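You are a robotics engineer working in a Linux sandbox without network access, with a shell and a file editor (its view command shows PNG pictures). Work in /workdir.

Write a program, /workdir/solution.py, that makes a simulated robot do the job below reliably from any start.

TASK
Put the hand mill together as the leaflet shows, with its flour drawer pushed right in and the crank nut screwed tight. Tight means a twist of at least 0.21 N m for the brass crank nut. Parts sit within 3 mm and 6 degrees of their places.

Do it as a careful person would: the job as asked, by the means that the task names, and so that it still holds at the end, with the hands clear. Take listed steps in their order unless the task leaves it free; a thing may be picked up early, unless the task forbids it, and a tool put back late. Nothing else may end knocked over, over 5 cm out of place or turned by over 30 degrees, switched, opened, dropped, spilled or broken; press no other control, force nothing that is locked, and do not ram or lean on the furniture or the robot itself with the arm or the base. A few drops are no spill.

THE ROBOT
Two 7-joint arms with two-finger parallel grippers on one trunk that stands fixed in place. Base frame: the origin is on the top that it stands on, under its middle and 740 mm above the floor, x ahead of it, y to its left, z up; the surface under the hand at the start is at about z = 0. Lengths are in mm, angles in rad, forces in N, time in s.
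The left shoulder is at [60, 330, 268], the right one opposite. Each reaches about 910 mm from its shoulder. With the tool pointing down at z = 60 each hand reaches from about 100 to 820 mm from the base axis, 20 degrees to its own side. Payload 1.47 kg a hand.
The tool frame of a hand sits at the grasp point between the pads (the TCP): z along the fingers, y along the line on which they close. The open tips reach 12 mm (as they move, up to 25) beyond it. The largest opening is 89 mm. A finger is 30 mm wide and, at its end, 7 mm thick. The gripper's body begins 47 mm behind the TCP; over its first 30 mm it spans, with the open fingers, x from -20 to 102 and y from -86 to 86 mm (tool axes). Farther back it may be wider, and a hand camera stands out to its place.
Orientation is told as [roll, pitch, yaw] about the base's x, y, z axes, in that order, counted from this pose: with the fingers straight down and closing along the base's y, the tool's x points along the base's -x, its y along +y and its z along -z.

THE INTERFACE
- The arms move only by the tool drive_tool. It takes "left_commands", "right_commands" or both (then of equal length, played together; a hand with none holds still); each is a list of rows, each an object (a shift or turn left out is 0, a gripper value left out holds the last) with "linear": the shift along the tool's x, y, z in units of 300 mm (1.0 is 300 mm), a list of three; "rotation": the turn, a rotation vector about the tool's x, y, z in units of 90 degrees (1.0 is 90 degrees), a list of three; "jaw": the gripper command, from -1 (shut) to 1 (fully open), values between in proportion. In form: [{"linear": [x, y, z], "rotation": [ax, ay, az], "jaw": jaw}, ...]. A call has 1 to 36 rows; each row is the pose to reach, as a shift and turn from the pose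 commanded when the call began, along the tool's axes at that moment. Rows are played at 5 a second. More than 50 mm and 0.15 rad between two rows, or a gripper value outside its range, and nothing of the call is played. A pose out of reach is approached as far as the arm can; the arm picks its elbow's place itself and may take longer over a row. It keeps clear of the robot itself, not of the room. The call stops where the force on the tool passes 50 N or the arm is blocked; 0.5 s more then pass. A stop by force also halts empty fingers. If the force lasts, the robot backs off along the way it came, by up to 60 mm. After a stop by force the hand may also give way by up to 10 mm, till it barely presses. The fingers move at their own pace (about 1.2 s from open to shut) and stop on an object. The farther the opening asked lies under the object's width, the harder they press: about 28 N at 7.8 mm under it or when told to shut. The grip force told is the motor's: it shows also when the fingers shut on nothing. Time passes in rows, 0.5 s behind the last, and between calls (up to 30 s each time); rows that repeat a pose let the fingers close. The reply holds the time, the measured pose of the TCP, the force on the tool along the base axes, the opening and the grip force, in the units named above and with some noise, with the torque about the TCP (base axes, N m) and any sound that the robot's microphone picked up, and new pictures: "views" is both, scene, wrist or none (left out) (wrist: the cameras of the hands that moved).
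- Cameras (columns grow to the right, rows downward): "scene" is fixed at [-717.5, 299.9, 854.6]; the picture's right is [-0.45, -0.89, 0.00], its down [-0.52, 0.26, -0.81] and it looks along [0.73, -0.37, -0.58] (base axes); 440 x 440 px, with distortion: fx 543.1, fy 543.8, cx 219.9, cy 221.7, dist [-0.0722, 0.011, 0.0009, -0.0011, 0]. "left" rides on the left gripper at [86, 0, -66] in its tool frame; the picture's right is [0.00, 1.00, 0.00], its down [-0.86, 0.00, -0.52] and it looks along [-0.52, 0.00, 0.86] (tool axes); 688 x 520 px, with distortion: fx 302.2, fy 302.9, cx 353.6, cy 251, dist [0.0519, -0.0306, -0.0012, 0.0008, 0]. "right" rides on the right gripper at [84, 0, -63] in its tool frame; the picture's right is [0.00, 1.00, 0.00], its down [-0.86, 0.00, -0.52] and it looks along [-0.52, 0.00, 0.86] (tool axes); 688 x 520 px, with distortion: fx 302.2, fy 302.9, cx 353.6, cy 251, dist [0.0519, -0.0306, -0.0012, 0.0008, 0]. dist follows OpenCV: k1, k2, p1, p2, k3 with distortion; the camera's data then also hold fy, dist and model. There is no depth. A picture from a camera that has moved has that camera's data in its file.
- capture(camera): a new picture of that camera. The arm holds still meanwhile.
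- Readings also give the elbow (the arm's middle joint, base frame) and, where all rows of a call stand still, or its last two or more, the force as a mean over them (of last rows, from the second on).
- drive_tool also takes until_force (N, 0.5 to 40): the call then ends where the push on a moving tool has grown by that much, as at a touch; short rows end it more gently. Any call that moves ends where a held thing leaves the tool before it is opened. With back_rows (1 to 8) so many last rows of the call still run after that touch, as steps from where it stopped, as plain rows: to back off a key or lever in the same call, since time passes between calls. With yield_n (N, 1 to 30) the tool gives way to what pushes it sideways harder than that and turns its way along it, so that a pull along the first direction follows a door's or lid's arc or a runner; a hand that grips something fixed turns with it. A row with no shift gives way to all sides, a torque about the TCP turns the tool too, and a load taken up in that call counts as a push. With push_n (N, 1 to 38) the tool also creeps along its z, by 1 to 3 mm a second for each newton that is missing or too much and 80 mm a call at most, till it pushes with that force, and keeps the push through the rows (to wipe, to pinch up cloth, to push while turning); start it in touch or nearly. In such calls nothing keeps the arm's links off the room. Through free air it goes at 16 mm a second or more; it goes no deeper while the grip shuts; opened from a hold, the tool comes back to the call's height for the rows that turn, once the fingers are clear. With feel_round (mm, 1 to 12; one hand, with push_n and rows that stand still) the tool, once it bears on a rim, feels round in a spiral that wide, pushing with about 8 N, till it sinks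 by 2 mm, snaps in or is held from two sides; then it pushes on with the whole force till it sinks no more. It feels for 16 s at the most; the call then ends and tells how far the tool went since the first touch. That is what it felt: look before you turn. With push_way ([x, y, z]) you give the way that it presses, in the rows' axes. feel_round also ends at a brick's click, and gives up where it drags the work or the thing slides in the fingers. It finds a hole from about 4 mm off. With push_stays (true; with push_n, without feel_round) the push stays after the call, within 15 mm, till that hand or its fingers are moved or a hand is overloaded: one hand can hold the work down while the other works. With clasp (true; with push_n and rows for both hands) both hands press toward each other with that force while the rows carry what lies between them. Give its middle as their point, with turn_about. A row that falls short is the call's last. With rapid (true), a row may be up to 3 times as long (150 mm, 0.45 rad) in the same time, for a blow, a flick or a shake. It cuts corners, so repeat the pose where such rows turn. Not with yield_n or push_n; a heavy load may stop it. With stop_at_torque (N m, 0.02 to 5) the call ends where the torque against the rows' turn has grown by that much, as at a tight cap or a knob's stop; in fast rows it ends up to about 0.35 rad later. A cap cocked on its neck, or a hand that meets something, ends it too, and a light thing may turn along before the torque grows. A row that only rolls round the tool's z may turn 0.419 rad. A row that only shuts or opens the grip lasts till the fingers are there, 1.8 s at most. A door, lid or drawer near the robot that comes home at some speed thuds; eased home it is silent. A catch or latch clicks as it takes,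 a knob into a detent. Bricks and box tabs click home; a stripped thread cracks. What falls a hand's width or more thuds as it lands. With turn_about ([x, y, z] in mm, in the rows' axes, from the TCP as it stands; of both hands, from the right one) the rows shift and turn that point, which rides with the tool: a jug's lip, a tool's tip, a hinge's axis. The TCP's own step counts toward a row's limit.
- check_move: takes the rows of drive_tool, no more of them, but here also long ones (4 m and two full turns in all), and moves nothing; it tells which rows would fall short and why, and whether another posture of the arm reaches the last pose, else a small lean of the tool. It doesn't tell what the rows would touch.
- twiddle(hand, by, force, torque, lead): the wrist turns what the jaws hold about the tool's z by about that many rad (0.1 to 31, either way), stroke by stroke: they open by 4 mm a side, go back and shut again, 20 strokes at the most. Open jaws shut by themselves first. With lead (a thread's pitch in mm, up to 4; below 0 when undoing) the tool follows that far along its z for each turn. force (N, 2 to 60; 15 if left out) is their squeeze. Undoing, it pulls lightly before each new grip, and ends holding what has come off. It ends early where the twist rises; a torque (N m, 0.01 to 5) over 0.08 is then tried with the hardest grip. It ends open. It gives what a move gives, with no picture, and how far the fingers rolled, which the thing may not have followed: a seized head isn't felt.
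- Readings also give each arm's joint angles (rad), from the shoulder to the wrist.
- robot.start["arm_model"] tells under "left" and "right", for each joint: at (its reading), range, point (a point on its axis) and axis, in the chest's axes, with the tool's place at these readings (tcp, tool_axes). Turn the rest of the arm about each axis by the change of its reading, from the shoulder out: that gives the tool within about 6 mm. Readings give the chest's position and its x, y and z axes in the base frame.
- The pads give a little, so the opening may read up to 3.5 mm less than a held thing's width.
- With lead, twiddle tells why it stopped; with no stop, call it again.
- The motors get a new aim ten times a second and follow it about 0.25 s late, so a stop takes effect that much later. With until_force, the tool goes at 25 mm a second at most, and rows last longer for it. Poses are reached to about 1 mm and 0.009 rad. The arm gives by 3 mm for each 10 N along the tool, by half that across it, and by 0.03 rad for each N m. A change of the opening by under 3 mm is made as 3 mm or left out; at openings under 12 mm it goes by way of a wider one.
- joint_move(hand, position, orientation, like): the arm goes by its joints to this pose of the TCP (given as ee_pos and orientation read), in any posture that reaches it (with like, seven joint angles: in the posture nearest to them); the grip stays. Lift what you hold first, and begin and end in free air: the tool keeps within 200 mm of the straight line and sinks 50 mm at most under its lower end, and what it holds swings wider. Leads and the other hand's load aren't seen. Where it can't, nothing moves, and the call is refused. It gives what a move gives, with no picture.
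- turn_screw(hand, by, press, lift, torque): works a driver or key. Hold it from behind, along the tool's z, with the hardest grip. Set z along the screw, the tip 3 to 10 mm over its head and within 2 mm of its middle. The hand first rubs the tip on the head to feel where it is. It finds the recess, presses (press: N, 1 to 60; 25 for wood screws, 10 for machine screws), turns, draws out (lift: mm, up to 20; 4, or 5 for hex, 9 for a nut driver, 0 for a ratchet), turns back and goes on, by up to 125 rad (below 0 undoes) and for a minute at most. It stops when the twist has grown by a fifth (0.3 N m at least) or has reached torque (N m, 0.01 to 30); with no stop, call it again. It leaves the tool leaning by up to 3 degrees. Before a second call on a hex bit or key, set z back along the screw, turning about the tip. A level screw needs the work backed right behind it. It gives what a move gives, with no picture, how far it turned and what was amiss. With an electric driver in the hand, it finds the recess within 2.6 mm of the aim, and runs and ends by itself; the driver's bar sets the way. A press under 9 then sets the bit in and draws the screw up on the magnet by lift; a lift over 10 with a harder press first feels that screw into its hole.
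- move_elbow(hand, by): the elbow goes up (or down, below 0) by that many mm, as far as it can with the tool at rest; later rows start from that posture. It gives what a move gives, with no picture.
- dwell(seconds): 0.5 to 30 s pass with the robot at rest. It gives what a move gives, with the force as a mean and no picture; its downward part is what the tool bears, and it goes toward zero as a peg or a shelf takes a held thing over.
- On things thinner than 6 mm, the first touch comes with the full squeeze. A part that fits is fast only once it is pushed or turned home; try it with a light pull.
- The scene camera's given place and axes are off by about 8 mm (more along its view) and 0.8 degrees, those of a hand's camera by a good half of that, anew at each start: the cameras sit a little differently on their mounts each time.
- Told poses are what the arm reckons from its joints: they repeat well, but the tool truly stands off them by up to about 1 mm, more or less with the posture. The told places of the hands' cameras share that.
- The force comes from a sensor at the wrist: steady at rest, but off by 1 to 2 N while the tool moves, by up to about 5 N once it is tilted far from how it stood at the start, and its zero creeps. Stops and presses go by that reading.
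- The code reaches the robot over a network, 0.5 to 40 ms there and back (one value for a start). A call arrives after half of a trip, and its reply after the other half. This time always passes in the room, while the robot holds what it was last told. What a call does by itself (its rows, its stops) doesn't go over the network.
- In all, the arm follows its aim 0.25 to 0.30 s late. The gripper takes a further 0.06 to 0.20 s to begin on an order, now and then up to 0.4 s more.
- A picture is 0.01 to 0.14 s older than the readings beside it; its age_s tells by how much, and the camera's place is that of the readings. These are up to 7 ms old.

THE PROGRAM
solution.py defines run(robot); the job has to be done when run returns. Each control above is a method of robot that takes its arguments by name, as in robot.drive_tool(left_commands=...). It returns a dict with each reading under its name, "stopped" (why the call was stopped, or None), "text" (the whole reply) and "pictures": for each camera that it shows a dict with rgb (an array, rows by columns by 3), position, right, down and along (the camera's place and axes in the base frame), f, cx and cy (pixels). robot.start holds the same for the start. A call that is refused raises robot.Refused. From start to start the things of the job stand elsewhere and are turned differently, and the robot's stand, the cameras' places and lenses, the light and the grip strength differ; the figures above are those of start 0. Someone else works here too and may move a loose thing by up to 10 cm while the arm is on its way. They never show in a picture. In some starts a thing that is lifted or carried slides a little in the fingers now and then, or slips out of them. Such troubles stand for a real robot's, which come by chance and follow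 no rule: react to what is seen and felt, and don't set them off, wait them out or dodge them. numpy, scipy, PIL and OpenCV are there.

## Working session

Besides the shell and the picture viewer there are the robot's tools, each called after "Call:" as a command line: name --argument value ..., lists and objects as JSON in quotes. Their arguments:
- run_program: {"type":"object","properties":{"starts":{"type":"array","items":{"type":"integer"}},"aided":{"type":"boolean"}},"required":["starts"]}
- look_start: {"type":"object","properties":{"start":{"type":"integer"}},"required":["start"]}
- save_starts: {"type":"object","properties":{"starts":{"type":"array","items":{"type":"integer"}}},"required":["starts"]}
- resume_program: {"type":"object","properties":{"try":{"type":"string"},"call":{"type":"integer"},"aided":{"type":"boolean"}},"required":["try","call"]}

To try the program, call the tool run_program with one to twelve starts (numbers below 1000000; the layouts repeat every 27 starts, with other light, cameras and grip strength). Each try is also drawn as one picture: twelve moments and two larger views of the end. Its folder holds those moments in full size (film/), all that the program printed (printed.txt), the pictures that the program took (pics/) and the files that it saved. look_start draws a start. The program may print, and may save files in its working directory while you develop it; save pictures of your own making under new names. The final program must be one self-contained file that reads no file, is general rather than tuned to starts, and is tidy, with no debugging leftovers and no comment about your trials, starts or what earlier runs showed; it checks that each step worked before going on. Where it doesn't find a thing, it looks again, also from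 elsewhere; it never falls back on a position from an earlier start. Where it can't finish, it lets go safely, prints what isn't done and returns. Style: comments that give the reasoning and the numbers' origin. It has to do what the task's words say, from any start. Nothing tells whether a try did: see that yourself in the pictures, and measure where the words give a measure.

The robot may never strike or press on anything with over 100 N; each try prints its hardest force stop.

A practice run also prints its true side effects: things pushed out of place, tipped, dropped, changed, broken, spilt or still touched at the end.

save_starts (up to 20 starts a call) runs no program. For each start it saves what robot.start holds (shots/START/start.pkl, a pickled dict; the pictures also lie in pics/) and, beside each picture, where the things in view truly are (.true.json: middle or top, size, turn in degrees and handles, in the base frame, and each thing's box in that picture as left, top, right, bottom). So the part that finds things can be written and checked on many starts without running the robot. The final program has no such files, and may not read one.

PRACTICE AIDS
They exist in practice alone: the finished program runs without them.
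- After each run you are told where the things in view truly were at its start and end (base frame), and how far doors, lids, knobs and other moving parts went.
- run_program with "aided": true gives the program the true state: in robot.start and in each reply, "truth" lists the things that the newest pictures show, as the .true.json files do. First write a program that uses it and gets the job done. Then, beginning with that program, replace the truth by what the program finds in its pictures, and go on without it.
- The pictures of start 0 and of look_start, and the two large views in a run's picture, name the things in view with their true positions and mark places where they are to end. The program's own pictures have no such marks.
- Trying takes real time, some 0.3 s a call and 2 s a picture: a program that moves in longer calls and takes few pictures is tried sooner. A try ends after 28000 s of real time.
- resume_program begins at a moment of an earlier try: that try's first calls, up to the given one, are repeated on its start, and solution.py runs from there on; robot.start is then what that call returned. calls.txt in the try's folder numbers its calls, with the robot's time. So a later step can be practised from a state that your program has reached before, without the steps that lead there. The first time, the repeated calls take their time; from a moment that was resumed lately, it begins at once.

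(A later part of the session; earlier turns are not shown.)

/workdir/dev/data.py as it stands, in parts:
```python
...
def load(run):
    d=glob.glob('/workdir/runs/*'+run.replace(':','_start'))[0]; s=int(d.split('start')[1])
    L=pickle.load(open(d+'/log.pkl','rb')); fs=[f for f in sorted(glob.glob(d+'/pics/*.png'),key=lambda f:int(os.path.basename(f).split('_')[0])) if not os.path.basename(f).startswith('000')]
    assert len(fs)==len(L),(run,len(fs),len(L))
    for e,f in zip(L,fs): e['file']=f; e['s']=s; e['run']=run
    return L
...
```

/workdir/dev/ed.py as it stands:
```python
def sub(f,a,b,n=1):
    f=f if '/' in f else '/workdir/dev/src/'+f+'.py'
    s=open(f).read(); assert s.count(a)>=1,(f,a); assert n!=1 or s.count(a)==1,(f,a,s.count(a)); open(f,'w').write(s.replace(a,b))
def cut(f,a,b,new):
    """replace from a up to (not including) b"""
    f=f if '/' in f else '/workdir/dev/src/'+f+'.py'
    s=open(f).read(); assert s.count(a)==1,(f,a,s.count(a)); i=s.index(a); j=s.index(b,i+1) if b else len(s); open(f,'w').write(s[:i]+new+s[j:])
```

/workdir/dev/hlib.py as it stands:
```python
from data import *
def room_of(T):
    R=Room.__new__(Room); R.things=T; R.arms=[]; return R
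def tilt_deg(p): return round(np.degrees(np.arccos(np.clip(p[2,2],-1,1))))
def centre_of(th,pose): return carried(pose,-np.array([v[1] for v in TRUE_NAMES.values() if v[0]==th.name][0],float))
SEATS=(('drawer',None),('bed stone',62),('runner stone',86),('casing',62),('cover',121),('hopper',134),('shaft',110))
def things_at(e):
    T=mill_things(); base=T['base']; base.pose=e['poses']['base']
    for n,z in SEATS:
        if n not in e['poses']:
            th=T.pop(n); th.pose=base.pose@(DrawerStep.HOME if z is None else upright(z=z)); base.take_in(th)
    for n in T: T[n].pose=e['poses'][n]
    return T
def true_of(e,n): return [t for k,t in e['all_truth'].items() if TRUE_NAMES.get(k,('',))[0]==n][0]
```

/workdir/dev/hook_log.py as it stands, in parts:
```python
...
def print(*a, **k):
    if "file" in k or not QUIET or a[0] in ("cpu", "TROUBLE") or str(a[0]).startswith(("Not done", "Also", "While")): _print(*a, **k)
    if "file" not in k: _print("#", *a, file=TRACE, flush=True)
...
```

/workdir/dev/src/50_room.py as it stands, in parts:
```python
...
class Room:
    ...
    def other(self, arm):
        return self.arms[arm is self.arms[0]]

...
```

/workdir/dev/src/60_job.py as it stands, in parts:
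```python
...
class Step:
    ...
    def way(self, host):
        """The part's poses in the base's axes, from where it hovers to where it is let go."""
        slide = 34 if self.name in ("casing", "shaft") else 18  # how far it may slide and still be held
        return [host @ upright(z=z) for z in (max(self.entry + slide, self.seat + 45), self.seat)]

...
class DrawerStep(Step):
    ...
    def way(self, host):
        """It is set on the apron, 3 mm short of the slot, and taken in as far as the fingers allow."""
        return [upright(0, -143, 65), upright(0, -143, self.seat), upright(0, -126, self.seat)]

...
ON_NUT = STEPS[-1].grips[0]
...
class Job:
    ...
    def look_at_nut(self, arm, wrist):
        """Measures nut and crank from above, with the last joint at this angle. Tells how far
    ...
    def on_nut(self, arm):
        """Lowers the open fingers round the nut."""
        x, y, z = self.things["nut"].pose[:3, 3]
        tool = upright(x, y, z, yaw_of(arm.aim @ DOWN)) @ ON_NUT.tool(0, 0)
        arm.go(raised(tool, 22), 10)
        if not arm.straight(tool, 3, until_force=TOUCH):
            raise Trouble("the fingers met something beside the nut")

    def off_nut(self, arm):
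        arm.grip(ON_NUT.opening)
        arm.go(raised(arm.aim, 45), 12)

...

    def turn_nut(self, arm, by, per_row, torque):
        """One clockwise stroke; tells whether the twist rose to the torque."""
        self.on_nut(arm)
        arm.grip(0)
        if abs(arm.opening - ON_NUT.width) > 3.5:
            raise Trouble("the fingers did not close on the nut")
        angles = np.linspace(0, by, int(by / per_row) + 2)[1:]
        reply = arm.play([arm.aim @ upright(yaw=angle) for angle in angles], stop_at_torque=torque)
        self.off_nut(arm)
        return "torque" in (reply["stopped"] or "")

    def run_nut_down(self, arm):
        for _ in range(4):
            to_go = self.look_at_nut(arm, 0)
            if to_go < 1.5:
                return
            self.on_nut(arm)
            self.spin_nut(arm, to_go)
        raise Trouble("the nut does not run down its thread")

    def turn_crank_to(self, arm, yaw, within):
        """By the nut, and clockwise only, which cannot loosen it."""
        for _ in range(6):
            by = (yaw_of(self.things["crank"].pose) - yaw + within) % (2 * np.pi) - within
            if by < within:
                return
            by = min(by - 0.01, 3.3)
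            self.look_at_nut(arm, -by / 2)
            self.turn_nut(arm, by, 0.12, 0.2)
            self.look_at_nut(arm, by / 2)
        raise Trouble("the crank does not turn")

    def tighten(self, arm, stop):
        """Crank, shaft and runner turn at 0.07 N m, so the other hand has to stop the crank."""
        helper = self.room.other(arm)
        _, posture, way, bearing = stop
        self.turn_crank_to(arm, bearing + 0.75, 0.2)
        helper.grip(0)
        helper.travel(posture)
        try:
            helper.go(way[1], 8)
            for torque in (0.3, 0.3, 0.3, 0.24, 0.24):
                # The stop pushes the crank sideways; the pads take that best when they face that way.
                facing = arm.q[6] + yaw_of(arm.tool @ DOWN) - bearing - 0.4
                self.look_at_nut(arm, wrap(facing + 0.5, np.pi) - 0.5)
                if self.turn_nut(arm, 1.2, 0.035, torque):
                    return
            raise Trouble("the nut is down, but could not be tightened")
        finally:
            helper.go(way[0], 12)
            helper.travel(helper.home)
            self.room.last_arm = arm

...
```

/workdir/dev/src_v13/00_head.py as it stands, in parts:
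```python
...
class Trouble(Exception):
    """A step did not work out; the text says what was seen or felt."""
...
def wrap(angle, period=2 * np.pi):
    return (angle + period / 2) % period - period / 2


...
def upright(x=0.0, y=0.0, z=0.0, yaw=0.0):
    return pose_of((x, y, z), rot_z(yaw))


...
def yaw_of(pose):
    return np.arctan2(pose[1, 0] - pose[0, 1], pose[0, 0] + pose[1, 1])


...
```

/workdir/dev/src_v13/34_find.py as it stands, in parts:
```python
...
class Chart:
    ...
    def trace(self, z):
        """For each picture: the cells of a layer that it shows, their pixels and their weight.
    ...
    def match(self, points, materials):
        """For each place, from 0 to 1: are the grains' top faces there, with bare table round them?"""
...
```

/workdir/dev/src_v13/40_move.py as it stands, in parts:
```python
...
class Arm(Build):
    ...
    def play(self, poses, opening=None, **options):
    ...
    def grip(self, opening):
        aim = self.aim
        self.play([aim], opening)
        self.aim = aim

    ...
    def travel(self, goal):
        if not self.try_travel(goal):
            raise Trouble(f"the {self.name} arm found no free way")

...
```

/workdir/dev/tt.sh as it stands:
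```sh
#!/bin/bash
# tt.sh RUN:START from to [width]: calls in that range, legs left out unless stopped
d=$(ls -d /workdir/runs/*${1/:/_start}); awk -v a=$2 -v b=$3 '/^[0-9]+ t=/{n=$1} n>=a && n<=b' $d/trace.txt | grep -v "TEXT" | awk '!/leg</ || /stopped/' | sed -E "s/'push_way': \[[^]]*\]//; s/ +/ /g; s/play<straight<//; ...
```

```bash
cd /workdir; dev/tt.sh 046:142 343 361 200 | grep -v "^#"; echo; dev/tt.sh 046:143 524 530 200 | grep -v "^#"; echo;  dev/tt.sh 046:140 380 385 200 | grep -v "^#"; grep -n "def wrap" -A4 dev/src/*.py; grep -n "def turning" -A6 dev/src/*.py; sed -n 1,30p dev/src/60_job.py; sed -n 660,838p dev/src/60_job.py
```

```text
344 r go<on_nut 3 aim [ 285.8 -132.4 290. ] off [-0.1 0.3 0.4] [-2. -0. 2.] F [0.3 0. 0.5] M [-0.05 0.02 0.04] w 44.5 
345 r on_nut<turn_nut 8  aim [ 285.8 -132.4 268. ] off [-0.3 -0.3 -0. ] [-2. -0. 2.] F [0.3 0.1 0.3] M [-0.04 0. 0.05] w 44.5 
346 r play<grip<turn_nut<tighten 1 aim [ 285.8 -132.4 268. ] off [-0.2 -0.2 -0.1] [-2. -0. 2.] F [0.4 0.2 0.7] M [-0.05 0. 0.05] w 30.0 
347 r play<turn_nut<tighten<_tighten2 35 {'stop_at_torque': 0.3} aim [ 285.8 -132.4 268. ] off [-0.3 -0.2 0.7] [ 0. 0. -1.] F [-1.2 0. 0.3] M [-0.07 0. 0.16] w 29.2 
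348 r play<grip<off_nut<turn_nut 1 aim [ 285.8 -132.4 268. ] off [-0.4 -0.1 -0.3] [ 0. 0. -1.] F [0.4 0.2 0.3] M [-0.07 0.02 0.04] w 44.5 
349 r go<off_nut 4 aim [ 285.8 -132.4 313. ] off [-0. 0.1 -0.5] [-0. 2. 1.] F [ 0.4 -0.2 0.1] M [0.01 0.03 0.04] w 44.5 
355 r go<on_nut 3 aim [ 285.1 -132.5 290. ] off [-0.1 0.2 -0.1] [-2. 2. -0.] F [0.3 0.1 0.4] M [-0.03 0. 0.05] w 44.5 
356 r on_nut<turn_nut 8  aim [ 285.1 -132.5 268. ] off [0.1 0.4 0.1] [ 0. 2. -0.] F [0.4 0. 0.5] M [-0.02 0.03 0.04] w 44.5 
357 r play<grip<turn_nut<tighten 1 aim [ 285.1 -132.5 268. ] off [0.1 0.4 0. ] [-2. 2. -0.] F [0.5 0. 0.8] M [-0.01 0.03 0.03] w 29.6 
358 r play<turn_nut<tighten<_tighten2 35 {'stop_at_torque': 0.3} aim [ 285.1 -132.5 268. ] off [ 0.3 -0.9 1.3] [ 3. -2. -49.] F [-0.5 -0.1 0.3] M [-0.04 0.05 0.1 ] w 28.9 stopped in row 35 (right hand
359 r play<grip<off_nut<turn_nut 1 aim [ 284.6 -131.7 266.7] off [0. 0. 0.] [0. 0. 0.] F [0.5 0.2 0.3] M [-0.06 0.04 0.04] w 43.9 
360 r go<off_nut 4 aim [ 284.6 -131.7 311.7] off [-0.5 0.2 -0.9] [-0. 2. -0.] F [0.3 0. 0.2] M [-0.03 0.02 0.04] w 43.9 
361 l go<tighten 5 aim [296.1 2.2 287.2] off [ 1.1 -1. -0.4] [-0. 5. 3.] F [-0.2 -0.2 -0.1] M [ 0. -0.03 0.03] w 0.0 

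525 r go<on_nut 3 aim [ 451.3 -186.6 289.7] off [-0.3 -0. 0.3] [-0. 0. -1.] F [0.6 0.8 0.1] M [-0.12 0.03 0. ] w 44.3 
526 r on_nut<turn_nut 8  aim [ 451.3 -186.6 267.7] off [-0.1 -0.2 -0.1] [-0. 0. -1.] F [0.1 1.1 0.3] M [-0.17 -0.05 0. ] w 44.3 
527 r play<grip<turn_nut<tighten 1 aim [ 451.3 -186.6 267.7] off [-0.1 -0.2 -0.2] [-0. 0. -1.] F [0.4 1. 0.3] M [-0.18 0.01 0. ] w 29.4 
528 r play<turn_nut<tighten<_tighten2 35 {'stop_at_torque': 0.3} aim [ 451.3 -186.6 267.7] off [-0.3 0.4 0.2] [ -0. -2. -211.] F [ 1.2 0.9 -0.3] M [-0.06 0.11 0.04] w 29.1 stopped in row 30 (right han
529 r play<grip<off_nut<turn_nut 1 aim [ 450.9 -186.2 267.5] off [1.2 0.3 0.2] [0. 0. 0.] F [1. 1.1 0. ] M [-0.16 0.1 0. ] w 44.3 
530 r go<off_nut 4 aim [ 450.9 -186.2 312.5] off [ 0.8 1. -0.2] [0. 0. 0.] F [ 0.6 0.6 -0.3] M [-0.1 0.02 0. ] w 44.3 

380 r go<on_nut 3 aim [ 375.4 -343.3 289.7] off [ 0.3 -0.7 0.2] [ 2. -2. -2.] F [ 0.1 0.1 -0.6] M [-0.01 0.01 0.01] w 43.6 
381 r on_nut<turn_nut 8  aim [ 375.4 -343.3 267.7] off [ 0.3 0. -0.3] [ 2. -2. 0.] F [ 0.3 -0.2 -0.6] M [0.02 0.05 0. ] w 43.6 
382 r play<grip<turn_nut<tighten 1 aim [ 375.4 -343.3 267.7] off [ 0.2 -0.1 -0.1] [ 2. -2. 0.] F [ 0.3 0. -0.3] M [0.04 0.02 0. ] w 29.6 
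383 r play<turn_nut<tighten<_tighten2 35 {'stop_at_torque': 0.3} aim [ 375.4 -343.3 267.7] off [ 0.5 -0.3 0.4] [ -2. -4. -809.] F [-1.2 0. -0.3] M [-0.04 0.01 0.08] w 28.8 stopped in row 13 (right han
384 r play<grip<off_nut<turn_nut 1 aim [ 375.6 -343.9 267.3] off [0. 0. 0.] [0. 0. 0.] F [-0.2 -0.1 -0.4] M [ 0.01 -0.01 0. ] w 44.0 
385 r go<off_nut 4 aim [ 375.6 -343.9 312.3] off [0.3 0.8 0.3] [0. 0. 1.] F [-0.1 -0.2 -0.5] M [ 0.03 0. -0.01] w 44.0 
dev/src/00_head.py:54:def wrap(angle, period=2 * np.pi):
dev/src/00_head.py-55-    return (angle + period / 2) % period - period / 2
dev/src/00_head.py-56-
dev/src/00_head.py-57-
dev/src/00_head.py-58-def pose_of(place=(0, 0, 0), turn=np.eye(3)):
dev/src/60_job.py:89:def turning(posture):
dev/src/60_job.py-90-    """The postures of an arm whose hand turns all round."""
dev/src/60_job.py-91-    postures = np.tile(posture, (13, 1))
dev/src/60_job.py-92-    postures[:, 6] = np.linspace(-3, 3, 13)
dev/src/60_job.py-93-    return postures
dev/src/60_job.py-94-
dev/src/60_job.py-95-


# ---------------------------------------------------------------------------------------------
# The job
# ---------------------------------------------------------------------------------------------
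TOUCH = 5.0  # N: well over the sensor's error in motion, well under the 14 N at which parts slide
CREEP = 1.2  # mm a row; a stop then comes 1.5 mm late, which is 5 N more
SEATED = 3.0  # a part that catches on a rim stays 7 mm high at least
PUSHING = 12.0  # the fingers' opening as they push the drawer: they then straddle its knob's top
PITCH = 1.25  # of the nut's thread
NUT_DOWN = 239.5  # the height of its foot on the crank's hub
# Between the pads a part may slide and nod, but hardly move across them or turn otherwise.
IN_FINGERS = [2.5, 0.3, 5.0, 0.004, 0.06, 0.015]
IN_OTHER_FINGERS = [2.5, 1.5, 2.5, 0.008, 0.05, 0.015]  # each arm stands up to 1 mm off its readings


class Step:
    """A part that is lowered onto the mill's axis."""

    def __init__(self, name, grips, host, seat, entry, seats=TURNS, square=-np.inf):
        """host: the part that centres it. seat: its foot's height when home; entry: the height at
        which it may first touch. seats: how many turns of it fit. square: how deep a square goes
        into its socket."""
        self.name, self.grips, self.host = name, grips, host
        self.seat, self.entry, self.turns, self.square = seat, entry, equal_turns(seats), square

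    def way(self, host):
        """The part's poses in the base's axes, from where it hovers to where it is let go."""
        slide = 34 if self.name in ("casing", "shaft") else 18  # how far it may slide and still be held
        return [host @ upright(z=z) for z in (max(self.entry + slide, self.seat + 45), self.seat)]

    # --- When things go wrong ----------------------------------------------------------------

    def from_axis(self, thing):
        return np.linalg.norm((carried(thing.pose, thing.middle) - self.mill.pose[:3, 3])[:2])

    def check_top(self):
        """A part that falls on the mill may knock off the one that was fitted last, or pull it out
        when it is lifted; that step is then to do again. The drawer cannot be hit, and the shaft
        holds all that it goes through."""
        step, self.top_in_doubt = STEPS[STEPS.index(self.left[0]) - 1], False
        if step not in STEPS[1:6]:
            return
        views = self.room.look_from(self.mill.pose[:2, 3])
        self.room.check(views, self.mill)
        part = self.things[step.name] = self.mill.give_back()
        if self.room.sightings(views, part) and not self.room.measure(views, part, deviations=[1, 1, 1, 0.01, 0.01, 0.05]):
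            self.left.insert(0, step)
            raise Trouble(f"the {part.name} is no longer on its seat", part)
        self.take_in(part)

    def drag_clear(self, thing):
        """For a part that has rolled up against something, so that no finger fits in between."""
        plan = carried(thing.pose, outline_points(thing.solids))[:, 2].min() < 20 and self.planner.drag(thing)
        if not plan:
            return
        _, arm, posture, (above, on_top, end) = plan
        self.room.make_way_for(arm)
        arm.hold = None
        arm.grip(0)
        arm.travel(posture)
        arm.go(raised(on_top, 10), 10)
        if not arm.straight(raised(on_top, -6), CREEP, until_force=3):
            arm.press(between(arm.aim, raised(end, arm.aim[2, 3] - end[2, 3]), 2, 1), 5)
        arm.go(raised(arm.aim, 60), 6)
        arm.grip(OPEN)

    def find_perched(self, thing, views):
        """Looks for a part over its seat, and straight under where it was last known to be."""
        step, last, options = self.left[0], thing.pose, [(0, None)]
        # The shaft stands only in a hole. Its top alone is too small a mark, so its sides count too.
        thing.fallen, least, play = (True, FOUND, 1) if thing is self.shaft else (False, 0.6, 3)
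        seat = self.way_in(step)[-1]
        perches = [(seat, min(last[2, 3], step.entry))] if thing.name == step.name and apart(seat, last) < 200 else []
        perches.append((self.things["holder"].pose @ IN_HOLDER, 0) if thing is self.shaft else (raised(last, -10), last[2, 3]))
        for perch, highest in perches:
            for z in np.arange(perch[2, 3], max(highest, perch[2, 3]) + 10, 10):
                thing.pose = upright(*perch[:2, 3], z, yaw_of(last))
                searches = [moves(play + 1, play + 1, 6, step=2)] + [moves(yaw=0.8)] * bool(thing.symmetry)
                share = z > 5 and self.room.measure(views, thing, searches, [play, play] + PERCHED[2:], least=least)
                options.append((share, thing.pose))
        share, pose = max(options, key=first)
        thing.pose, thing.fallen = pose if share else last, False
        if share and thing is self.shaft and pose[2, 3] < 50:
            thing.pose = self.things["holder"].pose @ IN_HOLDER
        return share and not thing.on_table

    def recover(self, lost):
        """Backs off, and finds out anew where the lost things are, and all that is near the hand."""
        room, arm = self.room, self.room.last_arm
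        mill_moved = self.mill in lost
        near_mill = [thing for thing in room.standing() if thing in lost and not thing.on_table and self.from_axis(thing) < 150]
        if not arm.load and arm.hold:
            arm.grip(max(arm.opening, arm.hold.release))
        arm.rise(150)
        views = room.look_round(arm)
        aloft = [thing for thing in room.standing() if not (thing.on_table or thing.fallen)]
        # What rests on the mill or in the holder goes where that goes.
        hosts = {thing: self.host_of(thing) for thing in aloft if thing not in lost}
        places = {thing: inverse(host.pose) @ thing.pose for thing, host in hosts.items()}
        missing = [thing for thing in room.standing(aloft) if thing in lost]
        missing += [thing for thing in room.standing(aloft + missing)
                    if apart(thing.pose, arm.tool) < 400 and room.sightings(views, thing) and not room.check(views, thing)]
        all_views = room.find(missing, views, [thing.pose[:2, 3] for thing in missing[:2]])
        for thing in aloft:
            if thing in hosts:
                thing.pose = hosts[thing].pose @ places[thing]
            elif not self.find_perched(thing, all_views):
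                thing.fallen = True
                room.find([thing], views, [thing.pose[:2, 3]])
        lost.clear()
        self.top_in_doubt |= any(thing.fallen or thing.on_table for thing in near_mill)
        for arm in room.arms:
            if arm.load and (arm.load.fallen or arm.load is not self.shaft) and not mill_moved:
                # Another grasp may do better.
                self.put_down(arm, self.spots_for(arm.load))

    def give_up(self, trouble):
        print(f"Not done: {', '.join(step.name for step in self.left)} ({trouble}).")
        for arm in self.room.arms:
            try:
                if arm.load:
                    self.put_down(arm, self.spots_for(arm.load))
                arm.rise(150)
            except Trouble as further:
                print(f"Also, {further}.")

    # --- The whole ---------------------------------------------------------------------------

    def fetch(self, step):
        """Gets the step's part into a hand, or does something else that is needed for that."""
        thing = self.things[step.name]
        for arm in self.room.arms:
            if arm.load:
                self.put_down(arm, self.spots_for(arm.load))
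        if self.top_in_doubt and not any(self.is_in_the_way(self.things[each.name]) for each in self.left):
            self.check_top()
        plan = self.plan(step)
        move = (not plan or plan.cost > 2 * EASY) and self.prepare(step, plan)
        if move:
            moved, plan, spot = move
            if self.pick(moved, plan):
                self.put_down(plan.arm, [spot] + self.spots_for(moved))
        elif plan:
            self.pick(thing, plan)
        else:
            if thing.fallen:
                self.drag_clear(thing)
            raise Trouble(f"no hand can get at the {step.name}", thing if thing.fallen else None)

    def is_in_the_way(self, thing):
        return thing.held or (self.room.place_of(thing)[2] > 40 and self.from_axis(thing) < 90)

    def advance(self):
        """Does what comes next. A part that is not yet due, but lies on the mill, is put aside first."""
        step = next((each for each in self.left[1:] if self.is_in_the_way(self.things[each.name])), self.left[0])
        thing, due = self.things[step.name], step is self.left[0]
        arm = self.room.holder_of(thing)
        if arm and due and not self.top_in_doubt and arm.hold in step.grips and tilt_of(thing.in_hand) < 0.85:
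            thing.fallen = False
            (self.fit_drawer if step.name == "drawer" else self.fit_part)(arm, step)
        elif arm and thing.fallen and not can_stand_up(thing, arm.hold, inverse(thing.in_hand)):
            self.hand_over(arm, step)
        elif arm:
            self.put_down(arm, self.spots_for(thing))
        elif not (due and step.is_on(inverse(self.mill.pose) @ thing.pose)):
            self.fetch(step)
        else:
            if step.name == "drawer":
                self.push_drawer(thing)
            elif step.name == "nut":
                self.finish_nut()
            if step.name not in ("crank", "nut"):
                self.take_in(thing)
            self.left.remove(step)

    def persist(self, step):
        """A step takes three rounds if all goes well."""
        troubles, lost = [], []
        self.planner.failed.clear()
        self.mill_missed_at.clear()
        for _ in range(60):
            try:
                if lost:
                    self.recover(lost)
                self.advance()
            except Trouble as trouble:
                print(f"While fitting the {step.name}: {trouble}.")
                troubles.append(str(trouble))
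                lost.append(trouble.lost)
                if troubles.count(str(trouble)) > 4:
                    raise
            if step not in self.left:
                return
        raise Trouble(f"there was no getting on with the {step.name}")

    def run(self):
        try:
            self.room.survey()
            for step in STEPS:
                self.persist(step)
        except Exception as trouble:  # Whatever ends the job, no part may be left in a hand.
            self.give_up(trouble)
        for arm in self.room.arms:
            arm.try_travel(arm.home)


def run(robot):
    Job(robot).run()
```

```bash
cd /workdir/dev; cp -r src src_v14; cat > e.py <<'EOF'
from ed import *
cut('60_job','    def turn_nut(self, arm, by, per_row, torque):','    def run_nut_down(self, arm):','''    def close_on_nut(self, arm):
        """Tells what the torque sensor read about the upright while the fingers were still open."""
        self.on_nut(arm)
        unloaded = arm.moment[2]
        arm.grip(0)
        if abs(arm.opening - ON_NUT.width) > 3.5:
            raise Trouble("the fingers did not close on the nut")
        return unloaded

    def turn_nut(self, arm, by):
        """One clockwise stroke that takes the crank along."""
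        self.close_on_nut(arm)
        angles = np.linspace(0, by, int(by / 0.12) + 2)[1:]
        arm.play([arm.aim @ upright(yaw=angle) for angle in angles], stop_at_torque=0.2)
        self.off_nut(arm)

    def twist_nut(self, arm, torque):
        """One clockwise stroke against the stopped crank; tells whether the nut bore the torque.

        A peak in motion is no proof of that, so the stroke goes in steps, and the twist has to show
        at rest, twice running. The seat is so stiff that a step raises it by up to 0.2 N m.
        """
        unloaded, times = self.close_on_nut(arm), 0
        for _ in range(30):
            arm.play([arm.aim @ upright(yaw=0 if times else 0.045)] * 2)
            times = times + 1 if arm.moment[2] - unloaded >= torque else 0
            if times == 2:
                break
        self.off_nut(arm)
        return times == 2

''')
sub('60_job','self.turn_nut(arm, by, 0.12, 0.2)','self.turn_nut(arm, by)')
sub('60_job','''            for torque in (0.3, 0.3, 0.3, 0.24, 0.24):
''','''            # The pads slip at about 0.4 N m; for a weak grip the margin is cut to the sensor's error.
            for torque in TIGHT + np.array([0.1, 0.1, 0.1, 0.04, 0.04]):
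''')
sub('60_job','if self.turn_nut(arm, 1.2, 0.035, torque):','if self.twist_nut(arm, torque):')
sub('60_job','''PITCH = 1.25  # of the nut's thread
''','''TIGHT = 0.21  # N m, as the task asks
PITCH = 1.25  # of the nut's thread
''')
sub('60_job','turn at 0.07 N m, so the other hand has to stop the crank.','turn more easily than the nut, so the other hand has to stop the crank.')
EOF
python3 e.py; sed -n 578,650p src/60_job.py
cat > hook_undo.py <<'EOF'
_tighten = Job.tighten
def _tighten2(self, arm, stop):
    self.the_stop = arm, stop
    _tighten(self, arm, stop)
Job.tighten = _tighten2
_finish = Job.finish_nut
def _finish2(self):
    _finish(self)
    arm, stop = self.the_stop; helper = self.room.other(arm); _, posture, way, bearing = stop
    self.turn_crank_to(arm, bearing - 0.7, 0.15)
    helper.grip(0); helper.travel(posture); helper.go(way[1], 8)
    facing = arm.q[6] + yaw_of(arm.tool @ DOWN) - bearing + 0.4
    self.look_at_nut(arm, wrap(facing - 0.5, np.pi) + 0.5)
    m0 = self.close_on_nut(arm); out = []
    for _ in range(50):
        a = arm.aim @ upright(yaw=-0.018); arm.play([a]); arm.aim = a; out.append(int(round(100 * float(m0 - arm.moment[2]))))
        if max(out) > 28 and out[-1] < 15: break
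    print("TROUBLE", "undo", *out)
    self.off_nut(arm); helper.go(way[0], 12); helper.travel(helper.home)
Job.finish_nut = _finish2
EOF
./build.sh log undo; awk 'length>120' src/*.py | wc -l
```

```text
                break
        self.things["nut"].pose = upright(*arm.tool[:2, 3], self.mill.pose[2, 3] + NUT_DOWN)
        self.off_nut(arm)

    def close_on_nut(self, arm):
        """Tells what the torque sensor read about the upright while the fingers were still open."""
        self.on_nut(arm)
        unloaded = arm.moment[2]
        arm.grip(0)
        if abs(arm.opening - ON_NUT.width) > 3.5:
            raise Trouble("the fingers did not close on the nut")
        return unloaded

    def turn_nut(self, arm, by):
        """One clockwise stroke that takes the crank along."""
        self.close_on_nut(arm)
        angles = np.linspace(0, by, int(by / 0.12) + 2)[1:]
        arm.play([arm.aim @ upright(yaw=angle) for angle in angles], stop_at_torque=0.2)
        self.off_nut(arm)

    def twist_nut(self, arm, torque):
        """One clockwise stroke against the stopped crank; tells whether the nut bore the torque.

        A peak in motion is no proof of that, so the stroke goes in steps, and the twist has to show
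        at rest, twice running. The seat is so stiff that a step raises it by up to 0.2 N m.
        """
        unloaded, times = self.close_on_nut(arm), 0
        for _ in range(30):
            arm.play([arm.aim @ upright(yaw=0 if times else 0.045)] * 2)
            times = times + 1 if arm.moment[2] - unloaded >= torque else 0
            if times == 2:
                break
        self.off_nut(arm)
        return times == 2

    def run_nut_down(self, arm):
        for _ in range(4):
            to_go = self.look_at_nut(arm, 0)
            if to_go < 1.5:
                return
            self.on_nut(arm)
            self.spin_nut(arm, to_go)
        raise Trouble("the nut does not run down its thread")

    def turn_crank_to(self, arm, yaw, within):
        """By the nut, and clockwise only, which cannot loosen it."""
        for _ in range(6):
            by = (yaw_of(self.things["crank"].pose) - yaw + within) % (2 * np.pi) - within
            if by < within:
                return
            by = min(by - 0.01, 3.3)
            self.look_at_nut(arm, -by / 2)
            self.turn_nut(arm, by)
            self.look_at_nut(arm, by / 2)
        raise Trouble("the crank does not turn")

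    def tighten(self, arm, stop):
        """Crank, shaft and runner turn more easily than the nut, so the other hand has to stop the crank."""
        helper = self.room.other(arm)
        _, posture, way, bearing = stop
        self.turn_crank_to(arm, bearing + 0.75, 0.2)
        helper.grip(0)
        helper.travel(posture)
        try:
            helper.go(way[1], 8)
            # The pads slip at about 0.4 N m; for a weak grip the margin is cut to the sensor's error.
            for torque in TIGHT + np.array([0.1, 0.1, 0.1, 0.04, 0.04]):
                # The stop pushes the crank sideways; the pads take that best when they face that way.
                facing = arm.q[6] + yaw_of(arm.tool @ DOWN) - bearing - 0.4
                self.look_at_nut(arm, wrap(facing + 0.5, np.pi) - 0.5)
                if self.twist_nut(arm, torque):
                    return
            raise Trouble("the nut is down, but could not be tightened")
3104 solution.py
30
```

Call:
run_program --starts '[144,145,146,147,148,149]' --aided true

```text
start 144: the program ran to its end; ended at 826 s after 457 calls; force stops 0; side effects: none; picture: runs/050_start144/film.png
truly, at the start (base frame, mm): hand mill base middle [299.0, -250.0, 49.0], turned 135.0 degrees; flour drawer middle [198.0, -143.0, 20.0], turned -58.0 degrees; grey bed stone middle [566.0, -430.0, 12.0], turned 84.0 degrees; beige runner stone middle [458.0, -95.0, 20.0], turned 157.0 degrees; stone casing middle [320.0, 22.0, 33.0], turned -45.0 degrees; mill cover middle [117.0, -49.0, 14.0], turned 48.0 degrees; blue hopper middle [563.0, -215.0, 30.0], turned -41.0 degrees; drive shaft middle [743.0, -299.0, 80.0], turned -57.0 degrees; mill crank middle [304.0, 154.0, 23.0], turned 37.0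 degrees; brass crank nut middle [710.0, -432.0, 9.0], turned -179.0 degrees; mill leaflet middle [628.0, 38.0, 133.0], turned -46.0 degrees
truly, at the end (base frame, mm): hand mill base middle [299.0, -250.0, 49.0], turned 135.0 degrees; flour drawer middle [320.0, -228.0, 35.0], turned 135.0 degrees; beige runner stone middle [285.0, -264.0, 106.0], turned 175.0 degrees; stone casing middle [285.0, -264.0, 95.0], turned -89.0 degrees; mill cover middle [285.0, -263.0, 135.0], turned -132.0 degrees; blue hopper middle [285.0, -264.0, 164.0], turned -39.0 degrees; drive shaft middle [285.0, -264.0, 182.0], turned -2.0 degrees; mill crank middle [286.0, -259.0, 251.0], turned 88.0 degrees; brass crank nut middle [285.0, -263.0, 248.0], turned -166.0 degrees
TROUBLE undo 1 0 1 0 0 1 2 5 5 5 4 6 4 7 12 15 13 16 12 11 15 10 10 10 10 10 10 12 9 10 10 12 10 10 10 11 10 13 9 10 9 11 9 8 8 10 8 10 9 12
cpu 58 calls 457 pics 67 MB 483

start 145: the program ran to its end; ended at 819 s after 452 calls; force stops 0; side effects: none; picture: runs/050_start145/film.png
truly, at the start (base frame, mm): hand mill base middle [412.0, -104.0, 49.0], turned 140.0 degrees; flour drawer middle [254.0, -284.0, 20.0], turned -134.0 degrees; grey bed stone middle [489.0, -548.0, 12.0], turned 53.0 degrees; beige runner stone middle [377.0, -313.0, 20.0], turned 64.0 degrees; stone casing middle [303.0, 44.0, 33.0], turned -63.0 degrees; mill cover middle [206.0, -54.0, 14.0], turned -175.0 degrees; blue hopper middle [560.0, -232.0, 30.0], turned 60.0 degrees; drive shaft middle [673.0, -323.0, 80.0], turned -53.0 degrees; mill crank middle [97.0, 109.0, 23.0], turned -97.0 degrees; brass crank nut middle [551.0, -470.0, 9.0], turned -54.0 degrees; mill leaflet middle [652.0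, -13.0, 133.0], turned -51.0 degrees; shaft holder middle [673.0, -323.0, 20.0], turned -53.0 degrees
truly, at the end (base frame, mm): hand mill base middle [412.0, -104.0, 49.0], turned 140.0 degrees; flour drawer middle [431.0, -81.0, 35.0], turned 140.0 degrees; beige runner stone middle [400.0, -120.0, 106.0], turned -74.0 degrees; stone casing middle [399.0, -120.0, 95.0], turned -102.0 degrees; mill cover middle [399.0, -120.0, 135.0], turned 168.0 degrees; blue hopper middle [400.0, -120.0, 164.0], turned 86.0 degrees; drive shaft middle [400.0, -120.0, 182.0], turned -165.0 degrees; mill crank middle [398.0, -116.0, 251.0], turned 106.0 degrees; brass crank nut middle [400.0, -120.0, 248.0], turned 134.0 degrees
TROUBLE undo 0 -2 -2 -1 -1 0 0 4 4 4 5 4 5 5 5 3 4 4 6 3 3 8 13 18 21 25 27 31 33 36 38 41 12
cpu 59 calls 452 pics 71 MB 477

start 146: the program ran to its end; ended at 887 s after 479 calls; force stops 0; side effects: none; picture: runs/050_start146/film.png
truly, at the start (base frame, mm): hand mill base middle [298.0, -51.0, 49.0], turned -138.0 degrees; flour drawer middle [195.0, -173.0, 20.0], turned -30.0 degrees; grey bed stone middle [359.0, -246.0, 12.0], turned 132.0 degrees; beige runner stone middle [486.0, -147.0, 20.0], turned 14.0 degrees; stone casing middle [232.0, -336.0, 33.0], turned -28.0 degrees; mill cover middle [99.0, 207.0, 14.0], turned -138.0 degrees; blue hopper middle [397.0, -566.0, 30.0], turned -132.0 degrees; drive shaft middle [575.0, -390.0, 80.0], turned -33.0 degrees; mill crank middle [176.0, 112.0, 23.0], turned 30.0 degrees; brass crank nut middle [435.0, -286.0, 9.0], turned -29.0 degrees; mill leaflet middle [536.0, 42.0, 133.0], turned -45.0 degrees; shaft holder middle [575.0, -390.0, 20.0],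 turned -33.0 degrees
truly, at the end (base frame, mm): hand mill base middle [298.0, -51.0, 49.0], turned -138.0 degrees; flour drawer middle [278.0, -29.0, 35.0], turned -138.0 degrees; beige runner stone middle [311.0, -66.0, 106.0], turned 129.0 degrees; stone casing middle [312.0, -66.0, 95.0], turned -144.0 degrees; mill cover middle [311.0, -66.0, 135.0], turned 128.0 degrees; blue hopper middle [311.0, -66.0, 164.0], turned -77.0 degrees; drive shaft middle [311.0, -66.0, 182.0], turned 131.0 degrees; mill crank middle [308.0, -63.0, 251.0], turned 131.0 degrees; brass crank nut middle [311.0, -66.0, 248.0], turned 145.0 degrees
TROUBLE undo 0 0 1 0 0 1 3 5 5 5 5 5 2 14 20 28 10 8 6 6 6 8 6 6 8 6 6 7 6 6 7 6 6 5 5 6 5 5 5 5 5 6 5 5 4 5 4 4 4 5
cpu 71 calls 479 pics 68 MB 465

start 147: the program ran to its end; ended at 1099 s after 614 calls; force stops 0; side effects: none; picture: runs/050_start147/film.png
truly, at the start (base frame, mm): hand mill base middle [364.0, -52.0, 49.0], turned -144.0 degrees; flour drawer middle [194.0, -131.0, 20.0], turned 15.0 degrees; grey bed stone middle [305.0, -191.0, 12.0], turned -124.0 degrees; beige runner stone middle [475.0, -261.0, 20.0], turned 15.0 degrees; stone casing middle [240.0, 123.0, 33.0], turned -161.0 degrees; mill cover middle [74.0, 104.0, 14.0], turned -114.0 degrees; blue hopper middle [206.0, -292.0, 30.0], turned 47.0 degrees; drive shaft middle [663.0, -242.0, 80.0], turned -14.0 degrees; mill crank middle [296.0, 323.0, 23.0], turned 53.0 degrees; brass crank nut middle [398.0, -219.0, 9.0], turned 125.0 degrees; mill leaflet middle [555.0, 63.0, 133.0], turned -41.0 degrees; shaft holder middle [663.0, -242.0, 20.0], turned -14.0 degrees
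truly, at the end (base frame, mm): hand mill base middle [364.0, -52.0, 49.0], turned -144.0 degrees; beige runner stone middle [376.0, -69.0, 106.0], turned 139.0 degrees; stone casing middle [376.0, -69.0, 95.0], turned 167.0 degrees; mill cover middle [376.0, -69.0, 135.0], turned -110.0 degrees; blue hopper middle [376.0, -69.0, 164.0], turned -6.0 degrees; drive shaft middle [376.0, -69.0, 182.0], turned 49.0 degrees; mill crank middle [373.0, -66.0, 251.0], turned 139.0 degrees; brass crank nut middle [376.0, -69.0, 248.0], turned 97.0 degrees
While fitting the drawer: the drawer slipped out of the fingers.
TROUBLE ->  drawer [307. 121.   0.] err [-1. -0.  0.] tilt 0/0 call 62
While fitting the cover: the cover slipped out of the fingers.
TROUBLE ->  cover [ 71. 100.   0.] err [-1. -1. -0.] tilt 0/0 call 251
TROUBLE undo 2 1 1 0 2 2 5 4 7 6 7 6 5 5 5 5 4 7 6 6 6 10 1 1 1 1 6 15 17 19 23 25 15 13 12 13 11 15 13 12 12 12 12 10 11 11 11 12 11 13
cpu 81 calls 614 pics 89 MB 458

start 148: the program ran to its end; ended at 1069 s after 585 calls; force stops 0; side effects: none; picture: runs/050_start148/film.png
truly, at the start (base frame, mm): hand mill base middle [316.0, -164.0, 49.0], turned -49.0 degrees; flour drawer middle [107.0, -102.0, 20.0], turned 39.0 degrees; grey bed stone middle [221.0, -293.0, 12.0], turned -128.0 degrees; beige runner stone middle [261.0, -381.0, 20.0], turned 145.0 degrees; stone casing middle [210.0, 6.0, 33.0], turned -22.0 degrees; mill cover middle [125.0, 144.0, 14.0], turned 129.0 degrees; blue hopper middle [379.0, -332.0, 30.0], turned -107.0 degrees; drive shaft middle [565.0, -365.0, 80.0], turned -57.0 degrees; mill crank middle [335.0, 245.0, 23.0], turned 55.0 degrees; brass crank nut middle [579.0, -470.0,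 9.0], turned -50.0 degrees; shaft holder middle [565.0, -365.0, 20.0], turned -57.0 degrees; mill leaflet middle [507.0, -43.0, 133.0], turned -46.0 degrees
truly, at the end (base frame, mm): hand mill base middle [316.0, -164.0, 49.0], turned -49.0 degrees; flour drawer middle [293.0, -184.0, 35.0], turned -49.0 degrees; beige runner stone middle [331.0, -151.0, 106.0], turned -84.0 degrees; stone casing middle [331.0, -151.0, 95.0], turned -93.0 degrees; mill cover middle [331.0, -151.0, 135.0], turned -21.0 degrees; blue hopper middle [331.0, -151.0, 164.0], turned -78.0 degrees; mill crank middle [331.0, -146.0, 251.0], turned 98.0 degrees; brass crank nut middle [331.0, -151.0, 248.0], turned -51.0 degrees
While fitting the cover: the cover slipped out of the fingers.
TROUBLE ->  cover [131. 153.   0.] err [-0. -0. -0.] tilt 0/0 call 258
TROUBLE undo 1 0 0 1 1 1 2 5 6 5 4 5 5 5 4 4 3 5 5 8 10 8 4 9 13 15 19 19 24 25 30 13
cpu 92 calls 585 pics 81 MB 464

start 149: the program ran to its end; ended at 959 s after 505 calls; force stops 0; side effects: none; picture: runs/050_start149/film.png
truly, at the start (base frame, mm): hand mill base middle [88.0, -135.0, 49.0], turned -91.0 degrees; flour drawer middle [266.0, -129.0, 20.0], turned -26.0 degrees; grey bed stone middle [308.0, -261.0, 12.0], turned 58.0 degrees; beige runner stone middle [221.0, -540.0, 20.0], turned 108.0 degrees; stone casing middle [433.0, -303.0, 33.0], turned -70.0 degrees; mill cover middle [393.0, -92.0, 14.0], turned 116.0 degrees; blue hopper middle [175.0, -423.0, 30.0], turned 107.0 degrees; drive shaft middle [420.0, -592.0, 80.0], turned -78.0 degrees; mill crank middle [252.0, 64.0, 23.0], turned 121.0 degrees; brass crank nut middle [393.0, -450.0, 9.0], turned -143.0 degrees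; mill leaflet middle [626.0, -206.0, 133.0], turned -89.0 degrees; shaft holder middle [420.0, -592.0, 20.0], turned -78.0 degrees
truly, at the end (base frame, mm): hand mill base middle [88.0, -135.0, 49.0], turned -91.0 degrees; stone casing middle [108.0, -135.0, 95.0], turned 88.0 degrees; mill cover middle [108.0, -135.0, 135.0], turned 115.0 degrees; blue hopper middle [108.0, -135.0, 164.0], turned 148.0 degrees; drive shaft middle [108.0, -136.0, 182.0], turned -135.0 degrees; mill crank middle [111.0, -132.0, 251.0], turned 45.0 degrees; brass crank nut middle [108.0, -135.0, 248.0], turned -155.0 degrees
While fitting the crank: the crank slipped out of the fingers.
TROUBLE ->  crank [260.  53.  14.] err [ 1.  0. -1.] tilt 89/90 call 249
TROUBLE undo 1 1 0 0 0 0 1 3 4 4 5 4 5 5 4 5 5 7 13 23 32 33 33 32 28 29 28 26 24 22 21 18 15 15 10
cpu 86 calls 505 pics 83 MB 401
```

```bash
cd /workdir/dev; cat > t_tw.py <<'EOF'
import re,sys,glob
run=sys.argv[1]
for s in sys.argv[2:]:
    print('==',s)
    f=glob.glob(f'/workdir/runs/{run}_start{s}/trace.txt')[0]
    cur=[];lastk=None
    for l in open(f):
        m=re.match(r'(\d+) t=\S+ (\w) (\S+) .* F \[(.*?)\] M \[(.*?)\] w (\S+)',l)
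        if not m: continue
        ch=m[3]; M=[float(x) for x in m[5].split()]; F=[float(x) for x in m[4].split()]
        if ch.startswith('on_nut<close'): m0=M[2]; print('\n  grip@',m[1],ch.split('<')[2],'m0',m0,end=': ')
        elif ch.startswith('play<twist') or ch.startswith('play<_finish2'): print(round(100*(M[2]-m0)),end=' ')
        elif ch.startswith('play<turn_nut'): print('turn',round(100*(M[2]-m0)), 'STOP' if 'stopped' in l else '',end=' ')
        elif ch.startswith('play<grip<close'): print(f'[w{m[6]} {round(100*(M[2]-m0))}]',end=' ')
    print()
EOF
python3 t_tw.py 050 144 145 146 147 148 149
cat > t_x.py <<'EOF'
from hlib import *
import sys
for s in sys.argv[2:]:
    L=load(f'{sys.argv[1]}:{s}'); out=[]
    for e in L:
        if e['where']=='look_at_nut':
            t={x['name']:x for x in e['truth']}
            c,n=t.get('mill crank',{}).get('yaw'),t.get('brass crank nut',{}).get('yaw')
            out.append(f"{e['call']}:{c:.0f}/{(n-c)%360:.0f}" if c is not None and n is not None else '?')
    print(s,*out)
EOF
python3 t_x.py 050 144 145 146 147 148 149
```

```text
== 144
144 257:-171/153 259:-171/153 267:156/153 279:156/153 316:130/111 348:130/71 350:130/71 358:-59/71 360:-59/71 368:137/70 370:137/70 378:73/71 389:73/71
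145 283:14/76 285:14/76 293:-174/76 295:-174/76 303:171/76 312:171/76 349:149/23 351:149/23 375:149/22 377:149/22 385:141/22 387:141/22 395:87/22 404:87/22
146 297:121/9 299:121/9 307:-68/9 309:-68/9 317:-163/8 328:-163/8 371:170/336 373:170/336 381:-18/337 383:-18/337 391:-137/336 393:-137/336 401:118/336 411:118/336
147 412:-115/6 414:-115/6 422:-157/5 432:-157/5 434:-157/5 472:179/315 474:179/315 507:179/295 509:179/295 517:-9/295 519:-9/295 527:-143/295 529:-143/295 537:119/295 547:119/295
148 401:176/282 403:176/282 411:163/282 421:163/282 458:142/227 495:141/204 497:141/204 505:-47/205 507:-47/205 515:124/205 517:124/205 525:81/204 535:81/204
149 353:-82/173 355:-82/173 363:110/173 371:110/173 407:87/158 409:87/158 417:-80/158 419:-80/158 427:-89/158 429:-89/158 437:82/159 439:82/159 447:27/158 455:27/158Traceback (most recent call last):
  File "/workdir/dev/t_tw.py", line 14, in <module>
    elif ch.startswith('play<grip<close'): print(f'[w{m[6]} {round(100*(M[2]-m0))}]',end=' ')
                                                                             ^^
NameError: name 'm0' is not defined. Did you mean: 'm'?
```

```bash
cd /workdir/dev; sed -i "s/if ch.startswith('on_nut<close'):/if ch.startswith(('on_nut<close','play<straight<on_nut<close')):/; s/ch.split('<')\[2\]/''/" t_tw.py; python3 t_tw.py 050 144 145 146 147 148 149
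```

```text
== 144Traceback (most recent call last):
  File "/workdir/dev/t_tw.py", line 14, in <module>
    elif ch.startswith('play<grip<close'): print(f'[w{m[6]} {round(100*(M[2]-m0))}]',end=' ')
                                                                             ^^
NameError: name 'm0' is not defined. Did you mean: 'm'?
```

```bash
cd /workdir/dev; grep -n "on_nut" ../runs/050_start144/trace.txt | head -5 | cut -c1-200; sed -i "s/if ch.startswith(('on_nut<close','play<straight<on_nut<close')):/if 'straight<on_nut' in ch and 'go<' not in ch:/" t_tw.py; python3 t_tw.py 050 144 145 146 147 148 149
```

```text
307:260 t=588.2 r play<straight<go<on_nut 3  aim [ 285.1 -263.1  290. ] off [ 0.4 -0.1  0.5] [1. 0. 1.] F [-0.5 -0.2  0. ] M [ 0.02 -0.06  0.02] w 44.5  
308:261 t=590.4 r play<straight<on_nut<close_on_nut 8 {'until_force': 5.0} aim [ 285.1 -263.1  268. ] off [0.  0.3 0.5] [1. 0. 1.] F [-0.3  0.   0.1] M [ 0.01 -0.03  0.02] w 44.5  
309:262 t=591.7 r play<grip<close_on_nut<turn_nut 1  aim [ 285.1 -263.1  268. ] off [0.  0.3 0.5] [1. 0. 1.] F [-0.5 -0.1  0.5] M [ 0.02 -0.06  0.02] w 29.9  
333:280 t=618.8 r play<straight<go<on_nut 3  aim [ 284.7 -262.8  289.5] off [-0.5 -0.5  0.2] [ 2. -0. -2.] F [-0.4  0.1  0.3] M [-0.01 -0.05  0.01] w 43.9  
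334:281 t=621.0 r play<straight<on_nut<close_on_nut 8 {'until_force': 5.0} aim [ 284.7 -262.8  267.5] off [-0.3  0.3 -0. ] [-0.  0. -2.] F [-0.3  0.1  0.2] M [-0.01 -0.04  0.02] w 43.9  
== 144Traceback (most recent call last):
  File "/workdir/dev/t_tw.py", line 14, in <module>
    elif ch.startswith('play<grip<close'): print(f'[w{m[6]} {round(100*(M[2]-m0))}]',end=' ')
                                                                             ^^
NameError: name 'm0' is not defined. Did you mean: 'm'?
```

```bash
cd /workdir/dev; cat > t_tw.py <<'EOF'
import re,sys,glob
run=sys.argv[1]
for s in sys.argv[2:]:
    print('==',s)
    f=glob.glob(f'/workdir/runs/{run}_start{s}/trace.txt')[0]
    m0=0
    for l in open(f):
        m=re.match(r'(\d+) t=\S+ (\w) (\S+) .* F \[(.*?)\] M \[(.*?)\] w (\S+)',l)
        if not m: continue
        ch=m[3]; M=[float(x) for x in m[5].split()]; F=[float(x) for x in m[4].split()]
        if ch.startswith('play<straight<on_nut<close'): m0=M[2]; print('\n  @',m[1],end=': ')
        elif ch.startswith('play<twist') or ch.startswith('play<_finish2'): print(round(100*(M[2]-m0)),end=' ')
        elif ch.startswith('play<turn_nut'): print('turn',round(100*(M[2]-m0)), 'STOP' if 'stopped' in l else '',end=' ')
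        elif ch.startswith('play<grip<close_on_nut'): print(f'[w{m[6]} {round(100*(M[2]-m0))}]',end=' ')
    print()
EOF
python3 t_tw.py 050 144 145 146 147 148 149
```

```text
== 144

  @ 261: [w29.9 0] turn 2  
  @ 281: [w29.6 0] 2 4 3 3 3 3 5 3 3 5 3 5 5 5 5 6 7 6 6 7 7 8 8 8 10 9 10 10 20 25 
  @ 318: [w29.2 1] 15 14 12 14 14 14 15 15 15 15 15 17 15 18 17 17 26 40 37 
  @ 352: [w29.6 0] turn 3  
  @ 362: [w29.9 1] turn 4  
  @ 372: [w29.9 0] turn 4  
  @ 391: [w29.2 0] -1 0 -1 0 0 -1 -2 -5 -5 -5 -4 -6 -4 -7 -12 -15 -13 -16 -12 -11 -15 -10 -10 -10 -10 -10 -10 -12 -9 -10 -10 -12 -10 -10 -10 -11 -10 -13 -9 -10 -9 -11 -9 -8 -8 -10 -8 -10 -9 -12 
== 145

  @ 287: [w29.6 1] turn 5  
  @ 297: [w29.2 0] turn 3  
  @ 314: [w29.6 2] 6 4 3 4 4 5 5 3 7 7 6 8 7 10 9 9 9 11 10 14 11 13 13 13 11 12 15 14 15 23 
  @ 354: [w30.0 0] 16 18 14 9 3 19 28 34 34 
  @ 379: [w28.9 0] turn 5  
  @ 389: [w28.9 0] turn 4  
  @ 406: [w29.6 1] 0 2 2 1 1 0 0 -4 -4 -4 -5 -4 -5 -5 -5 -3 -4 -4 -6 -3 -3 -8 -13 -18 -21 -25 -27 -31 -33 -36 -38 -41 -12 
== 146

  @ 301: [w29.2 0] turn 5  
  @ 311: [w30.0 0] turn 4  
  @ 330: [w28.8 1] 4 4 4 4 4 4 4 2 5 4 4 4 6 5 5 5 7 6 6 6 7 8 12 32 30 39 37 
  @ 375: [w29.5 0] turn 3  
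  @ 385: [w30.0 0] turn 2  
  @ 395: [w29.5 3] turn 4  
  @ 413: [w29.5 0] 0 0 -1 0 0 -1 -3 -5 -5 -5 -5 -5 -2 -14 -20 -28 -10 -8 -6 -6 -6 -8 -6 -6 -8 -6 -6 -7 -6 -6 -7 -6 -6 -5 -5 -6 -5 -5 -5 -5 -5 -6 -5 -5 -4 -5 -4 -4 -4 -5 
== 147

  @ 416: [w29.9 -1] turn 5  
  @ 437: [w29.2 0] 5 4 4 5 4 5 5 4 6 5 5 6 6 8 5 7 7 7 8 8 11 9 9 11 9 9 10 10 11 13 
  @ 477: [w29.7 0] 14 13 12 13 12 14 16 20 25 22 19 11 8 9 18 27 35 33 
  @ 511: [w29.9 -1] turn 4  
  @ 521: [w29.2 0] turn 2  
  @ 531: [w29.7 0] turn 3  
  @ 549: [w29.7 0] -2 -1 -1 0 -2 -2 -5 -4 -7 -6 -7 -6 -5 -5 -5 -5 -4 -7 -6 -6 -6 -10 -1 -1 -1 -1 -6 -15 -17 -19 -23 -25 -15 -13 -12 -13 -11 -15 -13 -12 -12 -12 -12 -10 -11 -11 -11 -12 -11 -13 
== 148

  @ 405: [w29.7 0] turn 4  
  @ 423: [w29.1 1] 4 5 6 5 4 3 4 4 5 6 6 6 7 7 7 8 9 8 12 8 9 10 21 14 11 15 13 11 13 14 
  @ 460: [w29.7 0] 12 13 16 13 14 15 16 15 17 27 27 27 24 17 11 1 14 23 32 30 36 34 
  @ 499: [w29.7 1] turn 2  
  @ 509: [w29.7 1] turn 6  
  @ 519: [w30.0 1] turn 3  
  @ 537: [w29.7 0] -1 0 0 -1 -1 -1 -2 -5 -6 -5 -4 -5 -5 -5 -4 -4 -3 -5 -5 -8 -10 -8 -4 -9 -13 -15 -19 -19 -24 -25 -30 -13 
== 149

  @ 357: [w30.0 0] turn 3  
  @ 373: [w30.0 1] 5 5 5 4 4 5 3 5 2 15 14 17 15 16 18 24 21 17 13 3 16 23 32 31 
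  @ 411: [w30.0 0] turn 0 STOP 
  @ 421: [w29.6 0] turn 3  
  @ 431: [w30.0 1] turn 4  
  @ 441: [w29.6 0] turn 8  
  @ 457: [w29.6 1] -1 -1 0 0 0 0 -1 -3 -4 -4 -5 -4 -5 -5 -4 -5 -5 -7 -13 -23 -32 -33 -33 -32 -28 -29 -28 -26 -24 -22 -21 -18 -15 -15 -10 
```

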